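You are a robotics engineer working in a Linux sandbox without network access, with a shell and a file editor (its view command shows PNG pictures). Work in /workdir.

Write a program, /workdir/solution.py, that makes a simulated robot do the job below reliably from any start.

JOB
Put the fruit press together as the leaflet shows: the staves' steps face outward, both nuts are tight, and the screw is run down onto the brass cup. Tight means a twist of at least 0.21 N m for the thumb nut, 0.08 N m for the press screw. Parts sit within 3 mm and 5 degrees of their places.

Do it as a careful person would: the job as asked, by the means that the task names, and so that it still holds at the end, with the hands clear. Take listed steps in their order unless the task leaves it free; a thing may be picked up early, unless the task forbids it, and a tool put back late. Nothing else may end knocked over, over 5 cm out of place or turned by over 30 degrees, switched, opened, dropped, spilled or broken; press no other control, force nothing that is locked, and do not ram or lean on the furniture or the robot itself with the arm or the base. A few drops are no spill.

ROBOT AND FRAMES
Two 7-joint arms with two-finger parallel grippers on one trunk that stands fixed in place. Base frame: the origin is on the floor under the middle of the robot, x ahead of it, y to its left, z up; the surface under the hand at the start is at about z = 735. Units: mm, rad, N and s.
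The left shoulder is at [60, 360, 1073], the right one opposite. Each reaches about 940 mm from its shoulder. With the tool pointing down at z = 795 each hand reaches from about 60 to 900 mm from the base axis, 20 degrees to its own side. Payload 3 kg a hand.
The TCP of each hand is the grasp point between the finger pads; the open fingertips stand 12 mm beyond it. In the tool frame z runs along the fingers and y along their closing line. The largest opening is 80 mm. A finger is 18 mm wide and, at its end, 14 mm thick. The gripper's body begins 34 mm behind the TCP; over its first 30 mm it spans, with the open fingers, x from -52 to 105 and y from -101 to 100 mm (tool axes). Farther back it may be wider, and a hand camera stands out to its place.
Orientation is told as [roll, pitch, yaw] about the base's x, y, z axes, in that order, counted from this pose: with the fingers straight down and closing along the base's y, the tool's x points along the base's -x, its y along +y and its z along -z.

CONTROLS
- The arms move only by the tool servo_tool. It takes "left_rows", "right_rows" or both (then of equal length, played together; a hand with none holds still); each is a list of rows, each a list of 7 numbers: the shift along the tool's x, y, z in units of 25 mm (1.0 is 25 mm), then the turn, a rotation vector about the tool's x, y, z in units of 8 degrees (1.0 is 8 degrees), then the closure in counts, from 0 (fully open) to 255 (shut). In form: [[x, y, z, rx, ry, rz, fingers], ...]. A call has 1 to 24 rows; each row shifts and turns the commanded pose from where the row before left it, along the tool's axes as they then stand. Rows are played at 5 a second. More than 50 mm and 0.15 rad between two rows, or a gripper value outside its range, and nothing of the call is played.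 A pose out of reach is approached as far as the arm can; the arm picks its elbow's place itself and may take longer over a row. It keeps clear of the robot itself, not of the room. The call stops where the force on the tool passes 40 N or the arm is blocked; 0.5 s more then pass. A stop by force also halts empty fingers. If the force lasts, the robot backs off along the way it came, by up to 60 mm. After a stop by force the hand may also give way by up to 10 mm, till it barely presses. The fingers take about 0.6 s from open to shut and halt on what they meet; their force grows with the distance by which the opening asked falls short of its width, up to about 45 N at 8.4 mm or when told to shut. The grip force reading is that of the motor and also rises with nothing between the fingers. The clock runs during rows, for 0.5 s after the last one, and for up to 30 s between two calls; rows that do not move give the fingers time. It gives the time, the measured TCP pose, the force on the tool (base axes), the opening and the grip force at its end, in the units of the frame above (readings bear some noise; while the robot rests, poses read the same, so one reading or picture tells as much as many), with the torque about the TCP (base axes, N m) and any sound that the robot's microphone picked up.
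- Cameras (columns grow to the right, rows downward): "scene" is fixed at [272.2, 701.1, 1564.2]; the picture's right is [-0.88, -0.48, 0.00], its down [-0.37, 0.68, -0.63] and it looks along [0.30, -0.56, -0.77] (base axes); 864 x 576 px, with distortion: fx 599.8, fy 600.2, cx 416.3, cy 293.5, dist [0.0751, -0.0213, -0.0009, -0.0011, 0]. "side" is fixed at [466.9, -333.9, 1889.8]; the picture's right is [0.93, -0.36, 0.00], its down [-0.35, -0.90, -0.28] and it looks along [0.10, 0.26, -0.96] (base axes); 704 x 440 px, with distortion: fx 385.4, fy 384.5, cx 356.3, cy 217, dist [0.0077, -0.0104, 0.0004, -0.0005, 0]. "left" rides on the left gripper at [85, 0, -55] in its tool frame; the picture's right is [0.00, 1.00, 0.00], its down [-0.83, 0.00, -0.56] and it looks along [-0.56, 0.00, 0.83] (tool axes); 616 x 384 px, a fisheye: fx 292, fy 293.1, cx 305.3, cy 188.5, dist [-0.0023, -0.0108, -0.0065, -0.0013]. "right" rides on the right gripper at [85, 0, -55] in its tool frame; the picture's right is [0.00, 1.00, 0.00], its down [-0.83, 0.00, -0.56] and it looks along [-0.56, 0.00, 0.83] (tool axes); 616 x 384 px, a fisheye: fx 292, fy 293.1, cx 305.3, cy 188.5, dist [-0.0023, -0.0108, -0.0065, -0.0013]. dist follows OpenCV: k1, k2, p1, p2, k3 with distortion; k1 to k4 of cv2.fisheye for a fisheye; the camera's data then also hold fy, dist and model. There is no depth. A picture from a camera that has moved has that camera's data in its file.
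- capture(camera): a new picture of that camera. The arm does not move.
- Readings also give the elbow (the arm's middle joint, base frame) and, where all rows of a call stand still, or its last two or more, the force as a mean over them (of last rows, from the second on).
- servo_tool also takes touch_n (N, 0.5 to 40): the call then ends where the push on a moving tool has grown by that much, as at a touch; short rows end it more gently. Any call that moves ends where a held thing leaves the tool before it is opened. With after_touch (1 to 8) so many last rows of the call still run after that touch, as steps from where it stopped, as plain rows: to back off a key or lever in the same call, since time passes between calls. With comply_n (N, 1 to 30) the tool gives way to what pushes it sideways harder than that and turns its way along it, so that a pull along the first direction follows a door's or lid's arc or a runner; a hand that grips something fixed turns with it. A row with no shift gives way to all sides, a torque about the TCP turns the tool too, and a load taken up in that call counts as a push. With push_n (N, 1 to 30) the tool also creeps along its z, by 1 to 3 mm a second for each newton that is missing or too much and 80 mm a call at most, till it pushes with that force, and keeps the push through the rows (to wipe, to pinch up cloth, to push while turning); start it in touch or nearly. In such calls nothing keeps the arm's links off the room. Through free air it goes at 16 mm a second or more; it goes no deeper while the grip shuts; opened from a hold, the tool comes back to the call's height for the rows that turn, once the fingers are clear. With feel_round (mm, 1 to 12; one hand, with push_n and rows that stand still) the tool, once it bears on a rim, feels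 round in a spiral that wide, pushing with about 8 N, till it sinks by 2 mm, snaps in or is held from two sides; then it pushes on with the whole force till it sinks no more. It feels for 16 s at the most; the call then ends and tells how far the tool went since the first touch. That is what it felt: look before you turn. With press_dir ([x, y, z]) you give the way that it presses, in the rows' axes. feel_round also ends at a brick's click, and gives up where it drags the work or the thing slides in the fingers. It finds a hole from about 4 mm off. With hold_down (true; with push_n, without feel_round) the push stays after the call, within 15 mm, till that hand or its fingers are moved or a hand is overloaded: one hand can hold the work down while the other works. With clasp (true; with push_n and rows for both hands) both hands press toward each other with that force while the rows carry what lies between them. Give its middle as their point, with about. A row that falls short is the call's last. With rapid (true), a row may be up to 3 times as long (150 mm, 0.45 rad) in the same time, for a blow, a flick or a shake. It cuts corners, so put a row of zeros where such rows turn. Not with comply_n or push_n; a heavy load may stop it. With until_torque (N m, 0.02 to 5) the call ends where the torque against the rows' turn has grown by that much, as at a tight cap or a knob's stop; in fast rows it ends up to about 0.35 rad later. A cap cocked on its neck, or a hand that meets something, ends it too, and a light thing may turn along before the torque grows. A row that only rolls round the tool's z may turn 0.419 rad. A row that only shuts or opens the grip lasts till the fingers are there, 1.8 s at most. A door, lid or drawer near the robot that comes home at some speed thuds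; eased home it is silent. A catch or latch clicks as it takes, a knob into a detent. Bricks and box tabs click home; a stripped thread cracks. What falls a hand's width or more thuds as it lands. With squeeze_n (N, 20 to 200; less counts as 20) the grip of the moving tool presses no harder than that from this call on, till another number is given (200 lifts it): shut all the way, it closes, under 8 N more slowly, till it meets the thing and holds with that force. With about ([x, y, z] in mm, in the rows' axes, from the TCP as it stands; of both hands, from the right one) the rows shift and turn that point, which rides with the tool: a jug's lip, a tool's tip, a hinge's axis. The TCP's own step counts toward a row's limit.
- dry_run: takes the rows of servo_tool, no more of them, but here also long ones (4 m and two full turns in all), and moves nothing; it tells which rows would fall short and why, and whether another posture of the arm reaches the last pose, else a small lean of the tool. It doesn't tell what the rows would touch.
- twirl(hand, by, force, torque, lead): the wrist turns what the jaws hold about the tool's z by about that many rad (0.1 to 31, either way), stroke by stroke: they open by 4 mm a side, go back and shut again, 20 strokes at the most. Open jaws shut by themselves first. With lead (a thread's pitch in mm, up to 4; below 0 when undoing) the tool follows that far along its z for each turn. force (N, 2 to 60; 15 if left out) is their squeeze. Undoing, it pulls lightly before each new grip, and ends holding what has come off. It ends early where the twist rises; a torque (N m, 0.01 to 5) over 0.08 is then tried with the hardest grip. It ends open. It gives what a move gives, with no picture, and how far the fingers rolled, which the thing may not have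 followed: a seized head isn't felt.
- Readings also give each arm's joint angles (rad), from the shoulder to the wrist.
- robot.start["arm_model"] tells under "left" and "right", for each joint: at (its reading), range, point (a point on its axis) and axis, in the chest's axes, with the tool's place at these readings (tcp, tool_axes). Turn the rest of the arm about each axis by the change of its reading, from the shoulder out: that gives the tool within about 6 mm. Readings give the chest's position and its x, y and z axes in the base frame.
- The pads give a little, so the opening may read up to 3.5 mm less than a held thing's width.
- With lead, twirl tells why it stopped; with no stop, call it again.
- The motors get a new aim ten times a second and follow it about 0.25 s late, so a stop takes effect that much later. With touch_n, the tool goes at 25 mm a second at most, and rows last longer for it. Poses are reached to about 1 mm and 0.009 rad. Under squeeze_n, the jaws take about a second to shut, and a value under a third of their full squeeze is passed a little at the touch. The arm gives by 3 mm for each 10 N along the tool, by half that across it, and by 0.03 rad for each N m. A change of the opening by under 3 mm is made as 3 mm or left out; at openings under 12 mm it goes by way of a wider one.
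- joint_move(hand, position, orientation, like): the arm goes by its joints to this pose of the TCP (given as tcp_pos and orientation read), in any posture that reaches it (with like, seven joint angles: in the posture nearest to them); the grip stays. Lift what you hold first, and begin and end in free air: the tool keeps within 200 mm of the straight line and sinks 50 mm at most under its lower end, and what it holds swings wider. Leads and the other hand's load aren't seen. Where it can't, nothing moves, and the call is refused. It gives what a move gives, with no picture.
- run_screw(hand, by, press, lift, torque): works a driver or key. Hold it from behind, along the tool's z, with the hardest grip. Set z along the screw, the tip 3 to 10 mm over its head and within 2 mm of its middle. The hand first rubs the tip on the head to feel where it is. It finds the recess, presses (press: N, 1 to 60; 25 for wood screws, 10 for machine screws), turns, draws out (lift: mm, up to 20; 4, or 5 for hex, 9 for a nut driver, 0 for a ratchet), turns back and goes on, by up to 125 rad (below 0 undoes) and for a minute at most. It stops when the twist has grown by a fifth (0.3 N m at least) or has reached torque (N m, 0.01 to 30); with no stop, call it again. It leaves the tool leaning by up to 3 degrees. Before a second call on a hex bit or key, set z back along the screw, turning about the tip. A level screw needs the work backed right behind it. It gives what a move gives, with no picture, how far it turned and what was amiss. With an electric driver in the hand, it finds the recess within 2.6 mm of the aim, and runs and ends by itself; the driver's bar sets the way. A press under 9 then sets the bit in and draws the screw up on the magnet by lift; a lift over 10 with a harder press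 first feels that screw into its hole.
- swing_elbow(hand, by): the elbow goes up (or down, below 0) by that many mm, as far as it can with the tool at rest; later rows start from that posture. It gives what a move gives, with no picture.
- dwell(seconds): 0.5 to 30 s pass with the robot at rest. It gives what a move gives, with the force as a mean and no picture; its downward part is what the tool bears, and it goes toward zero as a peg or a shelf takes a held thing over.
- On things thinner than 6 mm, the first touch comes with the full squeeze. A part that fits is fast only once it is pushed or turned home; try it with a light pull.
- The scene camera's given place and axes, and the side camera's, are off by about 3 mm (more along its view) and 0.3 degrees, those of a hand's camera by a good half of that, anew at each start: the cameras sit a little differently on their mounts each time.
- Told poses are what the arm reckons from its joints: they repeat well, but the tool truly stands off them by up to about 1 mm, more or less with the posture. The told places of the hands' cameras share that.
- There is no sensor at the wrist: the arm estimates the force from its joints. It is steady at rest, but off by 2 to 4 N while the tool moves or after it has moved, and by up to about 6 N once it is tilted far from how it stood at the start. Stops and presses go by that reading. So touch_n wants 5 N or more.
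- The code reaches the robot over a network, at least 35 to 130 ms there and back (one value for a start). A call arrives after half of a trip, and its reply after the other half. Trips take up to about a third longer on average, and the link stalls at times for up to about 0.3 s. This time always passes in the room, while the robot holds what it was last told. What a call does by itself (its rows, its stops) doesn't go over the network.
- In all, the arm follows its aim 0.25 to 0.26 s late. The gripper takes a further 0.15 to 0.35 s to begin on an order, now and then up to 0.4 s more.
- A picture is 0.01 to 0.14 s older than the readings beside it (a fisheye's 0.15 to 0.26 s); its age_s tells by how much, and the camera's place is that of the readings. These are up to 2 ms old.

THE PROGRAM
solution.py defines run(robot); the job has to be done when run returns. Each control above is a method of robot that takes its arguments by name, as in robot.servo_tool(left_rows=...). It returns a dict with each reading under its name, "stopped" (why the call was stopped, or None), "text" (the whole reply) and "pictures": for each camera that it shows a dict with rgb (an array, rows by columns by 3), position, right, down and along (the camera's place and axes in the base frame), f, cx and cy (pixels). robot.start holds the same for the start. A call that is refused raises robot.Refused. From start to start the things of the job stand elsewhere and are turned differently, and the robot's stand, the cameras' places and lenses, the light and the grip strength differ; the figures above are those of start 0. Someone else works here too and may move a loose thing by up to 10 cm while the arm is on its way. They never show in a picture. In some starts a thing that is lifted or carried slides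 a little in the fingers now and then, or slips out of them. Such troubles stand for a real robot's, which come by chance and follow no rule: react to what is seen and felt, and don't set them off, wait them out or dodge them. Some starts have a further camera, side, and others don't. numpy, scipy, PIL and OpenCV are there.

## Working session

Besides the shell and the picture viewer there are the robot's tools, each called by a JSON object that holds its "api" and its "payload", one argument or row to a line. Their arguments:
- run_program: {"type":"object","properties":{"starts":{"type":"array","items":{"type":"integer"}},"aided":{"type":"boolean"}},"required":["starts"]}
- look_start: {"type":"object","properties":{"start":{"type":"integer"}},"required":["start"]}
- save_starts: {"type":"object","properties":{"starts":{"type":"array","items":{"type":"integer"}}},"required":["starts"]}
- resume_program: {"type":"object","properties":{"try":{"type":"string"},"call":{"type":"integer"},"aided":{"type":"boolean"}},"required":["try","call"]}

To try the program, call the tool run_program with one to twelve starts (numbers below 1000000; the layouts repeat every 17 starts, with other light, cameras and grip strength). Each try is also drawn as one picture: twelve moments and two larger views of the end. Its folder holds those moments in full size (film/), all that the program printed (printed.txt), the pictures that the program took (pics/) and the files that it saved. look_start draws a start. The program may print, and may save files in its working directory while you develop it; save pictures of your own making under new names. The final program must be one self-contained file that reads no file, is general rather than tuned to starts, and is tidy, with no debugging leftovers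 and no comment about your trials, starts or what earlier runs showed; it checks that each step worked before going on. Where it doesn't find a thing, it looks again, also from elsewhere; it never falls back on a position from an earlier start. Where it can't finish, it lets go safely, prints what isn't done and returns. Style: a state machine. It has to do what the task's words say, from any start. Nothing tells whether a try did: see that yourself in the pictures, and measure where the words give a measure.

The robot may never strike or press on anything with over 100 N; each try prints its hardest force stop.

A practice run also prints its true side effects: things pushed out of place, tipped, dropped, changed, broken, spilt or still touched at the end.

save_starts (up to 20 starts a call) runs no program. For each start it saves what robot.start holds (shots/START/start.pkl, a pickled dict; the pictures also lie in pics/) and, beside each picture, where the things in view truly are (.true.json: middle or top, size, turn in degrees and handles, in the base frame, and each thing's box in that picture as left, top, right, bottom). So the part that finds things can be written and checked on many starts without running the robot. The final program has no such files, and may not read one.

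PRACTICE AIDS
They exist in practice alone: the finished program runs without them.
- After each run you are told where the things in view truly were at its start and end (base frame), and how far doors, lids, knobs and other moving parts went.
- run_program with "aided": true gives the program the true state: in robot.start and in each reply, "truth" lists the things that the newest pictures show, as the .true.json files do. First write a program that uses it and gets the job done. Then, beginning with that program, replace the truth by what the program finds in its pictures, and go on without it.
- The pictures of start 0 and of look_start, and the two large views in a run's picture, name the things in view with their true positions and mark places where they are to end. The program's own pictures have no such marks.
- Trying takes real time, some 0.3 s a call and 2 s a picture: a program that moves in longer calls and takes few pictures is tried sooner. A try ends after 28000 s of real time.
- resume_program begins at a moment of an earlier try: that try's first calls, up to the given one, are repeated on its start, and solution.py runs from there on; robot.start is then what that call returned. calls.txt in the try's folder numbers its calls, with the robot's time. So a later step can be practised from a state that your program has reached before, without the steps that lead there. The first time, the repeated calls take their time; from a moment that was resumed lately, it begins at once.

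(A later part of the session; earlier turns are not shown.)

```bash
cd /workdir; cat src/5_arms*; cat src/2_shapes*
```

```text
# ---------------------------------------------------------------- the arms

UPPER_ARM, FOREARM, FLANGE = 327.0, 393.0, 207.0
ELBOW_OFFSET = 0.21     # rad, between the forearm's axis and the line to the elbow
SKIN = 20.0             # how far the links reach beyond the points that stand for them
NECK = surface([rod(28, (-240, -120))], 20)
WRIST = surface([rod(28, (-30, 102)), box((0, 240), 36, (88, 92)), box((200, 300), 56, (-20, 80))], 20)
FITTINGS = [box((-52, -30), 32, (-82, -46)), box((28, 90), 24, (-98, -68)),
            box(36, 24, (-28, 5), at=CAMERA)]
EASY_POSTURE = np.array([-0.5, -0.4, 0, 2.4, 0, 1.1])       # fingers down, elbow up
LEVEL_POSTURE = np.array([0.5, -0.1, 0.3, 2.4, 1.8, 1.2])   # fingers toward the other arm


def palm_points():
    """Points on the gripper's body and on what stands out from it, in the tool frame."""
    body = surface([box(40, 204, (-110, -34))], 8)
    body[:, 0] *= np.interp(body[:, 2], (-76, -36), (1.55, 1))
    return np.vstack([body, surface(FITTINGS, 8), surface([box(56, (-92, -44), (-150, -110))], 14)])


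def hand_shape(opening):
    """The whole hand, with room beside its fingers and round its camera."""
    fingers = [box(34, sorted((side * opening / 2, side * (opening / 2 + 24))), (-34, 12))
               for side in (1, -1)]
    return Shape([*fingers, box(46, 204, (-50, -34)), box(62, 204, (-110, -50)), *FITTINGS,
                  box((40, 135), 80, (-135, -42)), rod(48, (-260, -110))])


def finger_points(opening):
    return surface([box(width, sorted((side * opening / 2, side * (opening / 2 + thick))), z)
                    for width, thick, z in ((18, 14, (-6, 12)), (20, 19, (-20, -6)),
                                            (20, 24, (-34, -20))) for side in (1, -1)], 5)


PALM = palm_points()


def stance(pose, near):
    """A tool pose as its place, its heading (counted from near that one) and its lean."""
    yaw = near + wrap(heading(pose @ FINGERS_DOWN) - near)
    return np.r_[pose[:3, 3], yaw, untwist(frame(yaw=-yaw) @ pose @ FINGERS_DOWN)[3:5]]


def pose_of(stance):
    return frame(*stance[:4]) @ twist([0, 0, 0, *stance[4:], 0]) @ FINGERS_DOWN


def between(start, end, step=45.0, turn=7.2):
    """The stances after the start up to the end, at most so many mm and degrees apart."""
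    count = max(1, norm((end - start)[:3]) / step, norm((end - start)[3:]) / turn)
    return np.linspace(start, end, math.ceil(count) + 1)[1:]


def straight(start, end, step=45.0):
    """The poses on the shortest way from one pose to another."""
    start = stance(start, 0)
    return [pose_of(s) for s in between(start, stance(end, start[3]), step)]


class Setback(Exception):
    """A step did not work."""


class Room:
    """The solids that a hand has to keep clear of."""

    def __init__(self, things):
        self.solids = [solid for thing in things for solid in thing.solids()]
        middles = np.array([s.pose[:3, 3] for s in self.solids]).reshape(-1, 3)
        halves = np.array([np.abs(s.pose[:3, :3]) @ s.half for s in self.solids]).reshape(-1, 3)
        self.low, self.high = middles - halves, middles + halves

    def free(self, pose):
        """How much room a hand would have at a part whose middle is there."""
        return self.gaps(pose[None, :3, 3] + 45 * UP, 130).min()

    def depths(self, points):
        """How deep each point lies within the solids; below 0 outside them."""
        depth = np.full(points.shape[:-1], -10.0)
        for solid, low, high in zip(self.solids, self.low - 10, self.high + 10):
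            near = ((points > low) & (points < high)).all(axis=-1)
            depth[near] = np.maximum(depth[near], -solid.distance(points[near]))
        return depth

    def gaps(self, points, within):
        """The distances from the points to those solids that may be so near."""
        beyond = np.maximum(points.min(axis=0) - self.high, self.low - points.max(axis=0))
        near = itertools.compress(self.solids, beyond.max(axis=1) < within)
        return np.array([solid.distance(points).min() for solid in near] + [within])


class Arm:
    """One arm: its readings, its camera, what it can reach and how it gets there."""
    MARGIN = 18.0       # kept from all things on the way
    CRUISE = 80.0       # and from the table

    def __init__(self, robot, side, readings):
        self.robot, self.side, self.readings = robot, side, readings
        self.sign = 1 if side == "left" else -1
        self.shoulder = (np.array(robot.start["chest position"])
                         + robot.start["arm_model"][side]["point"][0])
        self.rest = hand_frame(400, 560 * self.sign, 1130)
        self.mount = Mount(CAMERA)
        self.closure = 0
        self.load = None        # what it holds, as a thing in the tool frame

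    def reading(self, name):
        return self.readings[f"{self.side}_{name}"]

    @property
    def pose(self):
        roll, pitch, yaw = np.degrees(self.reading("orientation"))
        return frame(*self.reading("tcp_pos"), yaw, pitch, roll) @ FINGERS_DOWN

    @property
    def opening(self):
        return self.reading("gripper_width")

    @opening.setter
    def opening(self, width):
        """Takes effect with the next rows."""
        self.closure = int(np.clip(round(255 * (1 - width / 80)), 0, 255))

    def look(self):
        picture = self.robot.capture(camera=self.side)["pictures"][self.side]
        return View(picture, self.pose, self.mount, self.opening, self.load)

    # What it can reach

    def easy_yaw(self, pose):
        """The heading at which the wrist is midway between its stops."""
        x, y, _ = pose[:3, 3] - self.shoulder
        return math.degrees(math.atan2(y, x)) - 45 * self.sign

    @property
    def wound(self):
        """How far the wrist stands turned from its middle."""
        return self.sign * (math.degrees(self.reading("joint angles")[6]) + 45)

    def wrist(self, pose, forearm=None):
        """The wrist's centre, if the forearm leaves it that way or else toward the shoulder."""
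        along = pose[:3, 2]
        flange = pose[:3, 3] - FLANGE * along
        return flange + 88 * across(self.shoulder - flange if forearm is None else forearm, along)

    def links(self, pose):
        """Points within the links behind the hand, with the elbow up and a little out."""
        back = self.shoulder - self.wrist(pose)
        cosine = (back @ back + FOREARM ** 2 - UPPER_ARM ** 2) / (2 * FOREARM * norm(back))
        rise = math.acos(min(1, cosine)) + ELBOW_OFFSET
        elbow = across(np.array([0, 0.12 * self.sign, 1]), unit(back))
        forearm = math.cos(rise) * unit(back) + math.sin(rise) * elbow
        inward = self.sign * unit(np.cross(forearm, pose[:3, 2]))
        joint = np.c_[forearm, np.cross(inward, forearm), inward, self.wrist(pose, forearm)]
        return np.vstack([apply(pose, NECK), apply(joint, WRIST)])

    def strain(self, pose):
        """How near the pose is to the arm's limits; infinite beyond them."""
        near = norm((pose[:3, 3] - FLANGE * pose[:3, 2] - self.shoulder)[:2])
        far = norm(self.wrist(pose) - self.shoulder)
        wound = abs(wrap(heading(pose @ FINGERS_DOWN) - self.easy_yaw(pose)))
        if near < 245 or far > 715 or wound > 164 + (715 - far) / 2:
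            return math.inf
        return (max(0, 285 - near) / 20 + (max(0, far - 650) / 30) ** 2
                + (max(0, wound - 120) / 35) ** 2 + far / 1000 + wound / 200)

    def cost(self, pose, fingers, room):
        """How awkward it is to come down to the pose; infinite where that won't do."""
        strain = max(self.strain(pose), self.strain(shifted(pose, 110 * UP)))
        if strain == math.inf:
            return strain
        for points, radius, easy in ((apply(pose, fingers), 0, 6), (apply(pose, PALM), 0, 15),
                                     (self.links(pose), SKIN, 25)):
            gaps = room.gaps(points, easy + radius) - radius
            if gaps.min() < -easy / 6 or points[:, 2].min() - radius < TABLE + 0.5:
                return math.inf
            strain += easy / 4 * ((easy + 1.5) / (gaps.clip(-1, easy) + 1.5) - 1).sum()
        return strain

    def above(self, pose, room, points=None, floor=MARGIN):
        """The lowest pose straight over the given one that has the margin all round."""
        points = self.outline() if points is None else points
        pose = shifted(pose, max(0, TABLE + floor - apply(pose, points)[:, 2].min()) * UP)
        while True:
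            gap = min(room.gaps(apply(pose, points), self.MARGIN).min(),
                      room.gaps(self.links(pose), self.MARGIN + SKIN).min() - SKIN)
            if gap >= self.MARGIN - 0.01:
                return pose
            pose = shifted(pose, max(self.MARGIN - gap, 6) * UP)

    def facing(self, pose):
        """The frame on the table under the pose whose x points away from the shoulder."""
        return frame(*pose[:2, 3], TABLE, self.easy_yaw(pose) + 45 * self.sign)

    def close_up(self, target, turn, room):
        """The (cost, pose) pair of an easy close look at the target, the wrist turned about so far."""
        rated, centre = [], at_height(self.facing(target), target[2, 3])
        for tilt, share in itertools.product((0, -15, 15, 30), (1, 0.5)):
            pose = centre @ frame(pitch=-tilt) @ hand_frame(0, 0, 60, share * turn - 45 * self.sign)
            pose = self.above(pose, room)
            rated.append((min(self.strain(pose), 20) + abs(tilt) / 15 + 6 * (1 - share), pose))
        return min(rated, key=first)

    def outline(self):
        """Points on the hand and on what it holds."""
        opening = max(self.opening, 80 * (1 - self.closure / 255))
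        load = [surface(self.load.solids(), 12)] if self.load else []
        return np.vstack([PALM[::2], finger_points(opening)[::3], *load])

    # How it gets there

    def ends(self, goal):
        """The stances here and at the goal, with headings that keep the wrist off its stops."""
        return (stance(self.pose, self.easy_yaw(self.pose) + self.wound),
                stance(goal, self.easy_yaw(goal) + np.clip(self.wound, -8, 8)))

    def route(self, goal, room):
        """Poses up from here, along the lowest arch over all in the way, and down to the goal."""
        start, end = self.ends(goal)
        track = np.vstack([start, between(start, end, 25, 10)])
        points = self.outline()
        floor = self.CRUISE if apart(self.pose, goal) > 30 else self.MARGIN
        heights = np.array([self.above(pose_of(s), room, points, floor)[2, 3] for s in track])
        needed = np.pad(np.where(heights > track[:, 2] + 0.01, heights, 0), 1)
        track[:, 2] = heights = np.max([needed[:-2], heights, needed[2:]], axis=0)
        corners = [0]
        while corners[-1] < len(track) - 1:
            rise = heights[corners[-1] + 1:] - heights[corners[-1]]
            slopes = rise / np.arange(1, len(rise) + 1)
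            corners.append(corners[-1] + 1 + np.flatnonzero(slopes > slopes.max() - 0.01)[-1])
        stops = [start, *track[corners], end]
        return [pose_of(s) for a, b in zip(stops, stops[1:]) if norm(b - a) > 0.01
                for s in [*between(a, b), b]] + [goal]

    def rows(self, poses):
        steps = [untwist(inv(a) @ b) for a, b in zip([self.pose] + poses, poses)]
        return [(step / (25, 25, 25, 8, 8, 8)).round(5).tolist() + [self.closure] for step in steps]

    def can_carry(self, pick, put):
        """Whether the arm, from its present posture, would get to the one pose and the other."""
        here, end = self.ends(put)
        low, lift = stance(pick, here[3]), np.r_[100 * UP, 0, 0, 0]
        stops = [here, low, low + lift, end + lift, end]
        poses = [pose_of(s) for a, b in zip(stops, stops[1:]) for s in between(a, b, 150, 25)]
        reply = self.robot.dry_run(**{f"{self.side}_rows": self.rows(poses)})
        return f"{self.side} hand would fall short" not in reply

    def call(self, control, **arguments):
        """Run one of the robot's controls; returns whether it ended early."""
        reply = getattr(self.robot, control)(**arguments)
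        self.readings.update(reply)
        if "left the tool" in reply["text"]:
            self.call("dwell", seconds=0.8)     # till the fingers have shut
        return bool(reply["stopped"]) or "out of reach" in reply["text"]

    def play(self, poses, **options):
        rows = self.rows(poses)
        return any(self.call("servo_tool", **{f"{self.side}_rows": rows[i:i + 24]}, **options)
                   for i in range(0, len(rows), 24))

    def move(self, goal, step=45.0, **options):
        """Go straight to the goal and come to rest; returns whether it ended early."""
        return self.play(straight(self.pose, goal, step) + [goal], **options)

    def arch(self, goal, room):
        """Go to the lowest free pose over the goal; returns whether it ended early."""
        stopped = self.play(self.route(self.above(goal, room), room))
        self.check_load()
        return stopped

    def travel(self, goal, room):
        """The same, with a second attempt in which a stretched arm first draws in."""
        if self.arch(goal, room):
            for pose in (self.pose, goal):
                excess = max(0, norm(self.wrist(pose) - self.shoulder) - 560)
                self.arch(shifted(pose, -excess * self.facing(pose)[:3, 0]), room)
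            if self.arch(goal, room):
                raise Setback(f"the {self.side} arm was stopped on its way")

    def look_from(self, goal, room):
        """A view from over the goal, or from as near to it as the arm gets."""
        with suppress(Setback):
            self.travel(goal, room)
        return self.look()

    def swing(self, goal):
        """Go by the joints, high above the table, to a pose that may lean toward the other arm."""
        turn = goal @ FINGERS_DOWN
        posture = EASY_POSTURE + (LEVEL_POSTURE - EASY_POSTURE) * lean(turn) / 90
        wrist = wrap(self.sign * (heading(turn) - self.easy_yaw(goal)) - 0.85 * lean(turn)) - 45
        yaw, pitch, roll = Rotation.from_matrix(turn[:3, :3]).as_euler("ZYX").tolist()
        self.call("joint_move", hand=self.side, position=goal[:3, 3].tolist(),
                  orientation=[roll, pitch, yaw], like=[*posture.tolist(), math.radians(wrist)])
        self.check_load()

    @property
    def splayed(self):
        """Whether the elbow has swung out."""
        return abs(self.reading("joint angles")[2]) > 0.5

    def park(self, room):
        """Go high and aside, with the elbow up."""
        if apart(self.pose, self.rest) > 20:
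            self.travel(self.rest, room)
        if self.splayed:
            self.swing(self.rest)

    def lower(self, goal, touch, beyond=0.0):
        """Go down to the goal, or so far beyond, till the tool bears on something.

        Returns how high above the goal it is left.
        """
        end = shifted(goal, -beyond * UP)
        for _ in range(4):
            over = at_height(goal, self.pose[2, 3])
            poses = straight(self.pose, over, 5) + straight(over, end, 3 if beyond else 5) + [end]
            stopped = self.play(poses, touch_n=touch)
            self.check_load()
            left = self.pose[2, 3] - goal[2, 3]
            if not stopped or left < 1.5 or over[2, 3] - self.pose[2, 3] < 1.5:
                break
        return left

    def grip(self, width):
        self.opening = width
        self.play([self.pose])

    def press(self, poses, force, **options):
        """Play the poses while pushing straight down."""
        down = (-UP @ self.pose[:3, :3]).round(4).tolist()
        return self.play(poses, push_n=force, press_dir=down, **options)

    def rolls(self, angle, step):
        """The poses that turn the tool clockwise about its own axis."""
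        count = math.ceil(abs(angle) / step)
        return [self.pose @ frame(yaw=angle * (k + 1) / count) for k in range(count)]

    def feel_twist(self, angle):
        """Turn a little and come to rest; returns the twist against it, in N m."""
        poses = self.rolls(angle, angle)
        self.play(poses * 2)
        return self.reading("ft_torque")[2]

    def check_load(self):
        if self.load and self.opening < 3:
            raise Setback(f"the {self.load.name} has slipped out of the fingers")


def meeting(giver, other):
    """Where the giver goes so that it and a hand at that pose in its frame lean in alike."""
    turn, _ = Rotation.align_vectors([(0, -giver.sign, 0), -UP, (-1, 0, 0.4)],
                                     [UP - other[:3, 2], UP + other[:3, 2], (1, 0, 0)], (10, 1, 0.1))
    return frame(500, 0, 1120) @ twist([0, 0, 0, *turn.as_rotvec(True)]) @ frame(*-other[:3, 3] / 2)


def move_together(arms, goals):
    """Both hands go to their goals at once, high above the table."""
    rows = [arm.rows([pose_of(s) for s in between(*arm.ends(goal))])
            for arm, goal in zip(arms, goals)]
    count = max(map(len, rows)) + 2
    rows = [own + [[0] * 6 + [arm.closure]] * (count - len(own)) for arm, own in zip(arms, rows)]
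    for i in range(0, count, 24):
        if arms[0].call("servo_tool", **{f"{arm.side}_rows": own[i:i + 24]
                                         for arm, own in zip(arms, rows)}):
            break


# ---------------------------------------------------------------- the things

POST = 98.0             # from the base's axis, along its x; the spout points along its -y
RING = 56.0             # the pockets' distance from the axis
FLOOR = 63.0            # heights above the table: the basket's floor
SHOULDER = 172.0        # and the posts' shoulders
POCKETS = [frame(yaw=18 + 36 * k) @ frame(x=RING, z=45) for k in range(10)]
SLOTS = [frame(42 * i, 26 * j, 8) for i in range(-2, 3) for j in (-1, 1)]
LEVEL_X = frame(pitch=90)


def base_shape():
    solids = [rod(117.7, (45, 60.9), "red", bore=113.7, sharp=False),
              rod(116, (25, 45), "red", sharp=False),
              rod(70, (45, FLOOR), "red", sharp=False),
              box(36, (-138, -116), (38, 55), "red", sharp=False)]
    for x in (-POST, POST):
        solids += [rod(7.2, (45, SHOULDER), at=frame(x)), rod(3.9, (SHOULDER, 204), at=frame(x))]
    mouth = outline([(7.3 * a, 13.3 * b, FLOOR - 45)
                     for a, b in ((-1, -1), (1, -1), (1, 1), (-1, 1), (-1, -1))], -1, 4)
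    marks = [move_edges(pocket, mouth) for pocket in POCKETS]
    return Shape(solids, np.vstack([*marks, circle(117.7, 60.9), circle(113.7, 60.9)]))


def leaflet_shape():
    board = frame(pitch=30)
    drawings = [rod(radius, (-0.5, 0), "print", board @ frame(0, y, z) @ LEVEL_X, sharp=False)
                for y, z, radius in ((-125, 52, 31), (26, 50, 27), (151, 215, 20))]
    return Shape([box((0, 5), 420, (8, 307), at=board),
                  box((0, 165), 420, (0, 5), sharp=False),
                  box((50, 130), 280, (0, 85), sharp=False), *drawings])


def stave_shape():
    """The step faces +x; the tongue is chamfered on that side."""
    profile = [(-7, 82), (-7, 100), (-2, 100), (1, 94), (1, 82)]
    marks = [outline([(x, y, z) for x, z in profile]) for y in (-12.9, 12.9)]
    marks += [line((x, -13, z), (x, 13, z)) for x, z in profile[1:]]
    return Shape([box(13.8, 25.8, (0, 82), "wood"),
                  box((-7, 1), 25.8, (82, 94), "wood", sharp=False),
                  box((-7, -2), 25.8, (94, 100), "wood", sharp=False)], np.vstack(marks))


def hoop_shape(radius, colour):
    lugs = [box((radius, radius + 16), 9.8, (0, 16.3), colour, frame(yaw=a)) for a in (0, 180)]
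    return Shape([rod(radius, (0, 16.3), colour, bore=radius - 2.4), *lugs], period=180, alone=True)


def beam_shape():
    holes = [move_edges(frame(x), circle(4.7, 18, -1)) for x in (-POST, POST)]
    return Shape([box(227.4, 29.7, (0, 18), "red"), rod(13.45, (18, 26.1), "brass", bore=7.9)],
                 np.vstack(holes), period=180, alone=True)


def nut_shape():
    """A head with twelve ribs on a narrow collar."""
    angle = np.radians(np.arange(0, 360, 5))
    rim = (14.8 + 0.55 * np.cos(12 * angle))[:, None] * np.c_[np.cos(angle), np.sin(angle)]
    along = np.roll(rim, -1, axis=0) - np.roll(rim, 1, axis=0)
    along /= norm(along, axis=1)[:, None]
    rims = [np.c_[rim, np.full(len(rim), z), along, np.zeros((len(rim), 2))] for z in (5, 16.9)]
    return Shape([rod(14.5, (5, 16.9), "dark", sharp=False), rod(8, (0, 5), sharp=False)],
                 np.vstack([*rims, circle(4.6, 16.9, -1), circle(4.6, 0)]), period=30, alone=True)


def screw_shape():
    bar = frame(z=109) @ LEVEL_X
    return Shape([rod(5.6, (0, 99.3), "steel"), rod(11.7, (99.3, 117.8), "steel"),
                  rod(4.2, (-27, 27), at=bar), rod(7.5, (27, 44), "dark", bar),
                  rod(7.5, (-44, -27), "dark", bar)], period=180)


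SHAPES = {
    "base": base_shape(),
    "leaflet": leaflet_shape(),
    "rack": Shape([box(208, 103, (0, 25), "brown")], period=180),
    "block": Shape([box(85, 85, (0, 50), "wood")], period=90),
    "stave": stave_shape(),
    "wide hoop": hoop_shape(68.3, "dark"),
    "narrow hoop": hoop_shape(62.2, "steel"),
    "plate": Shape([rod(46.3, (0, 10.5), "wood"), rod(13.9, (10.5, 70), "wood")], period=0,
                   alone=True),
    "cup": Shape([rod(17.8, (0, 17), "brass")], circle(14.4, 0), period=0, alone=True),
    "beam": beam_shape(),
    "nut": nut_shape(),
    "screw": screw_shape(),
}
FULL_RACK = Shape(SHAPES["rack"].solids + [box(13.8, 25.8, (17, 82), "wood", slot) for slot in SLOTS]
                  + [box(13.8, 25.8, (82, 100), "wood", slot, sharp=False) for slot in SLOTS],
                  period=180)


def finger_shape(opening):
    """The fingers in the tool frame, with the edges of their dark pads."""
    solids, marks = [], []
    for side in (1, -1):
        inner, front, back = (side * (opening / 2 + d) for d in (0, 9.35, 8.0))
        solids += [box(18, sorted((inner, inner + side * 14)), (-6, 9.5), sharp=False),
                   box(20, sorted((back, inner + side * 25)), (-36, -4), sharp=False)]
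        marks += [outline([(8.84, inner + side, 9.3), (8.84, front, 9.3), (8.84, front, -6)],
                          side, 1.3),
                  outline([(8.84, back, -6), (-7.9, back, -6), (-7.9, inner + side, -6)],
                          side, 1.3)]
    return Shape(solids, np.vstack(marks))
```

```bash
cd /workdir; cat dev/lg.sh dev/dbg.py dev/w10.py dev/resume.py dev/sub.py; ls runs | tail -30
```

```text
#!/bin/bash
# lg.sh RUN FROM TO : condensed log
awk -v a=$2 -v b=$3 '{ if (match($0,/#[0-9]+/)) n=substr($0,RSTART+1,RLENGTH-1)+0; if (n>=a && n<=b) print }' /workdir/runs/$1/log.txt | grep -E "${4:-@|!!!|=====|FORCED}" | sed -E 's/\(([0-9.]+), ([0-9]+)\)/\1:\2/g; s/0\.([0-9]+:)/.\1/g' | cut -c1-${5:-190}


# ---- debug tail
import pickle, io, time as _time, traceback, base64, zlib
np.set_printoptions(precision=2, suppress=True, linewidth=250)
_log = open('log.txt', 'w', buffering=1); _looks = []; _events = []; _checks = []
def L(*a): print(*a, file=_log)
_n = [0]; _RESUME = None
def _f(v, d=1): return '[' + ' '.join('%.*f' % (d, x) for x in v) + ']'
_call = Arm.call
def call(self, control, **a):
    r = _call(self, control, **a); rd = self.readings; _n[0] += 1
    rows = a.get(self.side + '_rows'); o = ' '.join('%s=%s' % (k, v) for k, v in a.items() if not k.endswith('_rows') and k not in ('hand', 'press_dir'))
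    extra = [l.replace('the force on the tool changed by as much as was asked', 'TOUCH').split('; the commanded')[0][:200] for l in rd['text'].split('\n') if not l.startswith(('left_', 'right_', 'time', 'chest', 'stops so', 'left joints allow', 'right joints allow'))]
    s = stance(self.pose, self.easy_yaw(self.pose) + self.wound)
    L('  #%d t%.0f %s %s %s' % (_n[0], rd['time'], self.side[0], len(rows) if rows else control, o), _f(s), 'F' + _f(self.reading('wrist_force')), 'Tz', self.reading('ft_torque')[2], 'w', self.opening, 'q3 %.0f' % math.degrees(self.reading('joint angles')[2]) if abs(self.reading('joint angles')[2]) > .7 else '', '|'.join(extra))
    return r
Arm.call = call
_cc = Arm.can_carry
def can_carry(self, a, b):
    real = self.robot
    class R:
        def dry_run(_, **k):
            r = real.dry_run(**k); _n[0] += 1
            if _n[0] < 30 or any('short' in x for x in r): L('  #%d dry' % _n[0], len(list(k.values())[0]), [x[:300] for x in r['text'].split('\n') if not x.startswith(('left_', 'right_', 'time', 'chest'))])
            return r
    self.robot = R()
    try: return _cc(self, a, b)
    finally: self.robot = real
Arm.can_carry = can_carry
_look = Arm.look
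def look(self):
    real = self.robot; got = {}
    class R:
        def capture(_, **k): got.update(real.capture(**k)); return got
    self.robot = R()
    try: v = _look(self)
    finally: self.robot = real
    _n[0] += 1; v.n = _n[0]; v.side = self.side; v.w = self.opening
    T = got.get('truth') or []; v.truth = T['things'] if isinstance(T, dict) else T
    _looks.append(dict(n=v.n, side=v.side, w=v.w, pose=v.pose, truth=v.truth)); return v
Arm.look = look
_locate = Assembly.locate
def locate(self, thing, views, spread, *a, **k):
    b = thing.pose; m = _locate(self, thing, views, spread, *a, **k)
    if len(views) < 5:
        L('    @%d %s%s m%.2f' % (views[-1].n, thing.name, '(held)' * thing.held, m), _f(untwist(inv(b) @ thing.pose)), '->', _f(untwist(thing.pose)) if thing.held else _f(np.r_[thing.pose[:3, 3], heading(thing.pose)]))
        ld = [a.load for a in self.arms if a.load]
        _events.append(dict(n=[v.n for v in views], side=views[0].side, w=views[0].w, pose=views[0].pose, mount=views[0].mount.pose, name=thing.name, held=thing.held, before=b, after=thing.pose, m=m,
            grip=self.plan.grip.pose if self.plan else None, load=(ld[0].name, ld[0].pose) if ld else None, things=[(t.name, t.pose) for t in self.things if t is not thing]))
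    return m
Assembly.locate = locate
def _true(t, views):
    m = apply(t.pose, t.shape.middle); c = [np.array(x['centre']) - m for v in views for x in v.truth if t.name.split()[-1] in x['name'] and 'rack' not in x['name']]
    return 'true' + _f(min(c, key=norm), 0) if c else ''
_identify = identify; _inhunt = [0]; _rated = []
def identify(thing, guesses, views, others, *a):
    b = thing.pose; guesses = list(guesses); R = [(_identify(thing, [g], views, others, *a), thing.pose) for g in guesses]
    m, thing.pose = max(R, key=lambda r: r[0]); _rated[:] = [round(r[0], 2) for r in R]
    if not _inhunt[0]:
        L('    @%d identify %s m%.2f' % (views[-1].n, thing.name, m), _f(untwist(inv(b) @ thing.pose)), _true(thing, views), _f(_rated, 2))
        _events.append(dict(n=[v.n for v in views], side=views[0].side, w=views[0].w, pose=views[0].pose, mount=views[0].mount.pose, name=thing.name, held=False, before=b, after=thing.pose, m=m, grip=None, load=None, things=[]))
    return m
_hunt = Hunt.run
def hunt(self, hints):
    _inhunt[0] = 1; r = _hunt(self, hints); _inhunt[0] = 0; t = self.thing; views = self.views
    L('    @%d HUNT%d %s r%.2f' % (views[0].n, len(views), t.name, r), _f(apply(t.pose, t.shape.middle), 0), _true(t, views), 'lean %.0f' % lean(t.pose), _f(t.pose[2, :3], 1), _f(_rated, 2))
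    _events.append(dict(n=[v.n for v in views], side=views[0].side, w=views[0].w, pose=views[0].pose, mount=views[0].mount.pose, name=t.name, held=False, before=t.pose, after=t.pose, m=r, grip=None, load=None, things=[(o.name, o.pose) for o in self.others], hunt=True, region=self.region))
    return r
Hunt.run = hunt
def _shared(robot):
    d = {'robot': robot, **{'shape' + k: v for k, v in SHAPES.items()}, **{k: v for k, v in globals().items() if isinstance(v, type) and v.__module__ == Arm.__module__}}
    for s in STEPS:
        d['step' + s.name] = s
        d.update({'grip%s%d' % (s.name, i): g for i, g in enumerate(s.grips)})
    return d
def _dump(A):
    ids = {id(v): k for k, v in _shared(A.robot).items()}
    class P(pickle.Pickler):
        def persistent_id(self, o):
            if isinstance(o, View): return 'view'
            return ids.get(id(o))
    rd = A.arms[0].readings; keep = {k: rd.pop(k) for k in ('pictures', 'truth') if k in rd}
    f = io.BytesIO(); P(f).dump(A.__dict__); rd.update(keep); return zlib.compress(f.getvalue())
def _wrap(name):
    f = getattr(Assembly, name)
    def g(self):
        L(name.upper(), 'after #%d cpu %.0f' % (_n[0], _time.process_time()))
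        _checks.append((_n[0], name.upper(), _dump(self)))
        try: r = f(self)
        except Setback as e: L('  !!!', e); raise
        if name == 'choose' and r is State.REACH:
            p = self.plan; L('=====', p.part.name, p.arm.side, 'grip', _f(stance(p.grip.pose, 0)), p.grip.kind, 'seat', _f(untwist(p.seat), 0))
        if name == 'calibrate':
            for a in self.arms: L('  mount', _f(untwist(inv(CAMERA) @ a.mount.pose), 2))
            for t in self.things: L('  ', t.name, _f(np.r_[t.pose[:3, 3], heading(t.pose)]))
        return r
    setattr(Assembly, name, g)
for _s in State:
    if _s is not State.DONE: _wrap(_s.name.lower())
def run(robot):
    state = State.SURVEY
    if _RESUME:
        _n[0], name, blob = _RESUME; state = State[name]; sh = _shared(robot)
        class U(pickle.Unpickler):
            def persistent_load(self, k): return sh.get(k)
        robot.start.setdefault('arm_model', {s: dict(point=[[0, 0, 0]]) for s in ('left', 'right')})
        A = Assembly(robot); A.__dict__.update(U(io.BytesIO(zlib.decompress(base64.b64decode(blob)))).load())
        A.overview = []
        for a in A.arms: a.__dict__.update({k: v for k, v in Arm(robot, a.side, {}).__dict__.items() if k not in a.__dict__})
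    else: A = Assembly(robot)
    try: A.run(state)
    except Exception: traceback.print_exc(); L(traceback.format_exc())
    pickle.dump(dict(events=_events, looks=_looks, checks=_checks, things=[(t.name, t.pose) for t in A.things], mounts={a.side: a.mount.pose for a in A.arms}), open('events.pkl', 'wb'))
    print('time', A.arms[0].readings['time'], 'cpu', round(_time.process_time()))
from ev import *
import sys,collections
seen=set(); par=int(sys.argv[1])
for d in sorted(glob.glob('/workdir/runs/030_*')+glob.glob('/workdir/runs/02[0-2]_*'),reverse=True):
    name=d.split('/')[-1]; lay=int(name.split('start')[1])%17
    if lay in seen or lay%2!=par: continue
    try: R=Run(name)
    except Exception: continue
    out=collections.defaultdict(list); C=[]
    for n,st,blob in R.D['checks']:
        if st=='CHOOSE':
            try: A=checkpoint(blob)
            except Exception: continue
            if A.open_steps() and not A.started: C.append(A)
    if not C or C[-1].open_steps()[0].name!='screw': continue
    for A in C:
        step=A.open_steps()[0]
        if step.name=='stave' and len(step.seats) not in (10,5,1): continue
        parts=[p for p in A.named(step.name) if p not in A.fitted]
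        p=make_plan(step,parts,*A.named(step.host),A.things,A.arms,lambda a,g:0)
        if not p: out[step.name].append((999,999)); continue
        f=finger_points(p.step.opening); room=Room([t for t in A.things if t is not p.part])
        out[p.part.name].append((p.arm.cost(p.part.pose@p.grip.approach,f,room)+p.grip.cost, p.arm.cost(p.target@p.grip.pose,f,room)))
    seen.add(lay)
    print('%2d'%lay,name,' '.join('%s %.0f/%.0f'%(k[:4],*np.max(v,axis=0)) for k,v in out.items()),flush=True)
import sys,pickle,base64,subprocess
run,n=sys.argv[1],int(sys.argv[2])
C=[c for c in pickle.load(open(f'/workdir/runs/{run}/events.pkl','rb'))['checks'] if c[0]<=n and (len(sys.argv)<4 or c[1]==sys.argv[3])][-1]
subprocess.run('./build.sh 1 dev/dbg.py',shell=True,cwd='/workdir')
open('/workdir/solution.py','a').write(f"\n_RESUME=({C[0]},{C[1]!r},{base64.b64encode(C[2])!r})\n")
if len(sys.argv)>4: open('/workdir/solution.py','a').write(open(sys.argv[4]).read())
print('resume',run,'call',C[0],C[1],len(C[2]))
def sub(path, old, new, count=1):
    path='/workdir/src/'+path; s=open(path).read(); assert old in s, (path, old); open(path,'w').write(s.replace(old,new,count))
def between(path, a, b, new):
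    path='/workdir/src/'+path; s=open(path).read(); i=s.index(a); j=s.index(b,i) if b else len(s); open(path,'w').write(s[:i]+new+s[j:])
029_start9
030_start54
030_start55
030_start56
030_start57
030_start58
030_start59
030_start60
030_start61
030_start62
030_start63
030_start64
030_start65
031_start62
032_start63
033_start63
034_start61
035_start61
036_start66
036_start67
036_start68
036_start69
036_start70
036_start71
036_start72
036_start74
036_start76
036_start78
036_start79
036_start80
```

```bash
cd /workdir; grep -n "STATE\|: the\|does not\|tight" runs/036_start67/log.txt | tail -70 | cut -c1-170
```

```text
440:  #298 t726 r twirl by=31 lead=1.25 torque=0.3 [596.0 -182.4 937.7 73.5 -0.3 0.2] F[-2.2 -0.6 0.2] Tz -0.05 w 47.0  fingers rolled: 3.211|strokes: 4|stopped: the twis
492:  #336 t964 r twirl by=31 lead=1.25 torque=0.3 [594.6 20.3 938.5 76.5 -0.0 0.2] F[-2.2 -1.1 -0.8] Tz -0.1 w 80.0  fingers rolled: 4.555|strokes: 4|stopped: the twist 
507:  !!! the nut does not sit in its place
522:  #358 t1004 l twirl by=31 lead=1.25 torque=0.3 [596.0 22.7 939.8 -101.6 0.0 -0.2] F[1.2 -0.5 0.2] Tz 0.05 w 48.1 q3 51 fingers rolled: 0.035|strokes: 2|stopped: the 
540:  !!! the nut does not sit in its place
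554:  #382 t1041 l twirl by=31 lead=1.25 torque=0.3 [595.0 22.3 939.4 -145.3 -0.1 0.0] F[-0.6 -1.2 0.7] Tz -0.03 w 48.1 q3 57 fingers rolled: 0.279|strokes: 2|stopped: th
586:  !!! the nut does not sit in its place
600:  #420 t1095 l twirl by=31 lead=1.25 torque=0.3 [596.0 22.9 945.4 -76.7 -0.1 0.1] F[0.5 0.8 0.0] Tz 0.13 w 47.0 q3 47 fingers rolled: 0.017|strokes: 2|stopped: the tw
614:  !!! the nut does not sit in its place
629:  #440 t1144 r twirl by=31 lead=1.25 torque=0.3 [595.4 23.6 940.1 -6.1 0.1 -0.1] F[-3.2 -2.1 0.8] Tz -0.17 w 48.1  fingers rolled: 1.012|strokes: 4|stopped: the twist
660:  !!! the nut does not sit in its place
674:  #476 t1196 r twirl by=31 lead=1.25 torque=0.3 [595.4 23.5 944.4 64.9 0.0 0.0] F[-2.2 -0.8 1.8] Tz -0.21 w 48.1  fingers rolled: 0.262|strokes: 2|stopped: the twist 
688:  !!! the nut does not sit in its place
702:  #495 t1245 r twirl by=31 lead=1.25 torque=0.3 [595.6 23.5 938.7 -82.9 -0.1 0.5] F[-0.9 -1.8 0.1] Tz -0.2 w 48.4  fingers rolled: 1.885|strokes: 4|stopped: the twist
722:  !!! the nut does not sit in its place
736:  #520 t1286 r twirl by=31 lead=1.25 torque=0.3 [595.3 24.7 944.3 59.1 0.0 -0.3] F[-1.4 -2.3 1.0] Tz -0.19 w 48.1  fingers rolled: 0.297|strokes: 2|stopped: the twist
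749:  !!! the nut does not sit in its place
764:  #539 t1328 l twirl by=31 lead=1.25 torque=0.3 [595.0 23.7 939.4 -155.8 -0.2 -0.0] F[0.9 0.5 0.8] Tz -0.05 w 48.4 q3 48 fingers rolled: 0.367|strokes: 2|stopped: the
777:  !!! the nut does not sit in its place
791:  #557 t1385 l twirl by=31 lead=1.25 torque=0.3 [595.4 24.4 946.3 -83.1 -0.4 -0.4] F[-1.3 -0.2 0.0] Tz -0.17 w 47.0  fingers rolled: 3.159|strokes: 5|stopped: the twi
823:  !!! the nut does not sit in its place
837:  #594 t1448 l twirl by=31 lead=1.25 torque=0.3 [595.0 24.6 939.9 -196.5 -0.0 -0.1] F[1.4 0.3 1.2] Tz -0.09 w 48.4 q3 52 fingers rolled: 1.222|strokes: 4|stopped: the
854:  !!! the nut does not sit in its place
868:  #616 t1485 l twirl by=31 lead=1.25 torque=0.3 [594.7 25.0 945.5 -84.6 -0.0 0.2] F[0.9 1.1 0.8] Tz 0.04 w 47.8  fingers rolled: 0.192|strokes: 2|stopped: the twist a
885:  !!! the nut does not sit in its place
```

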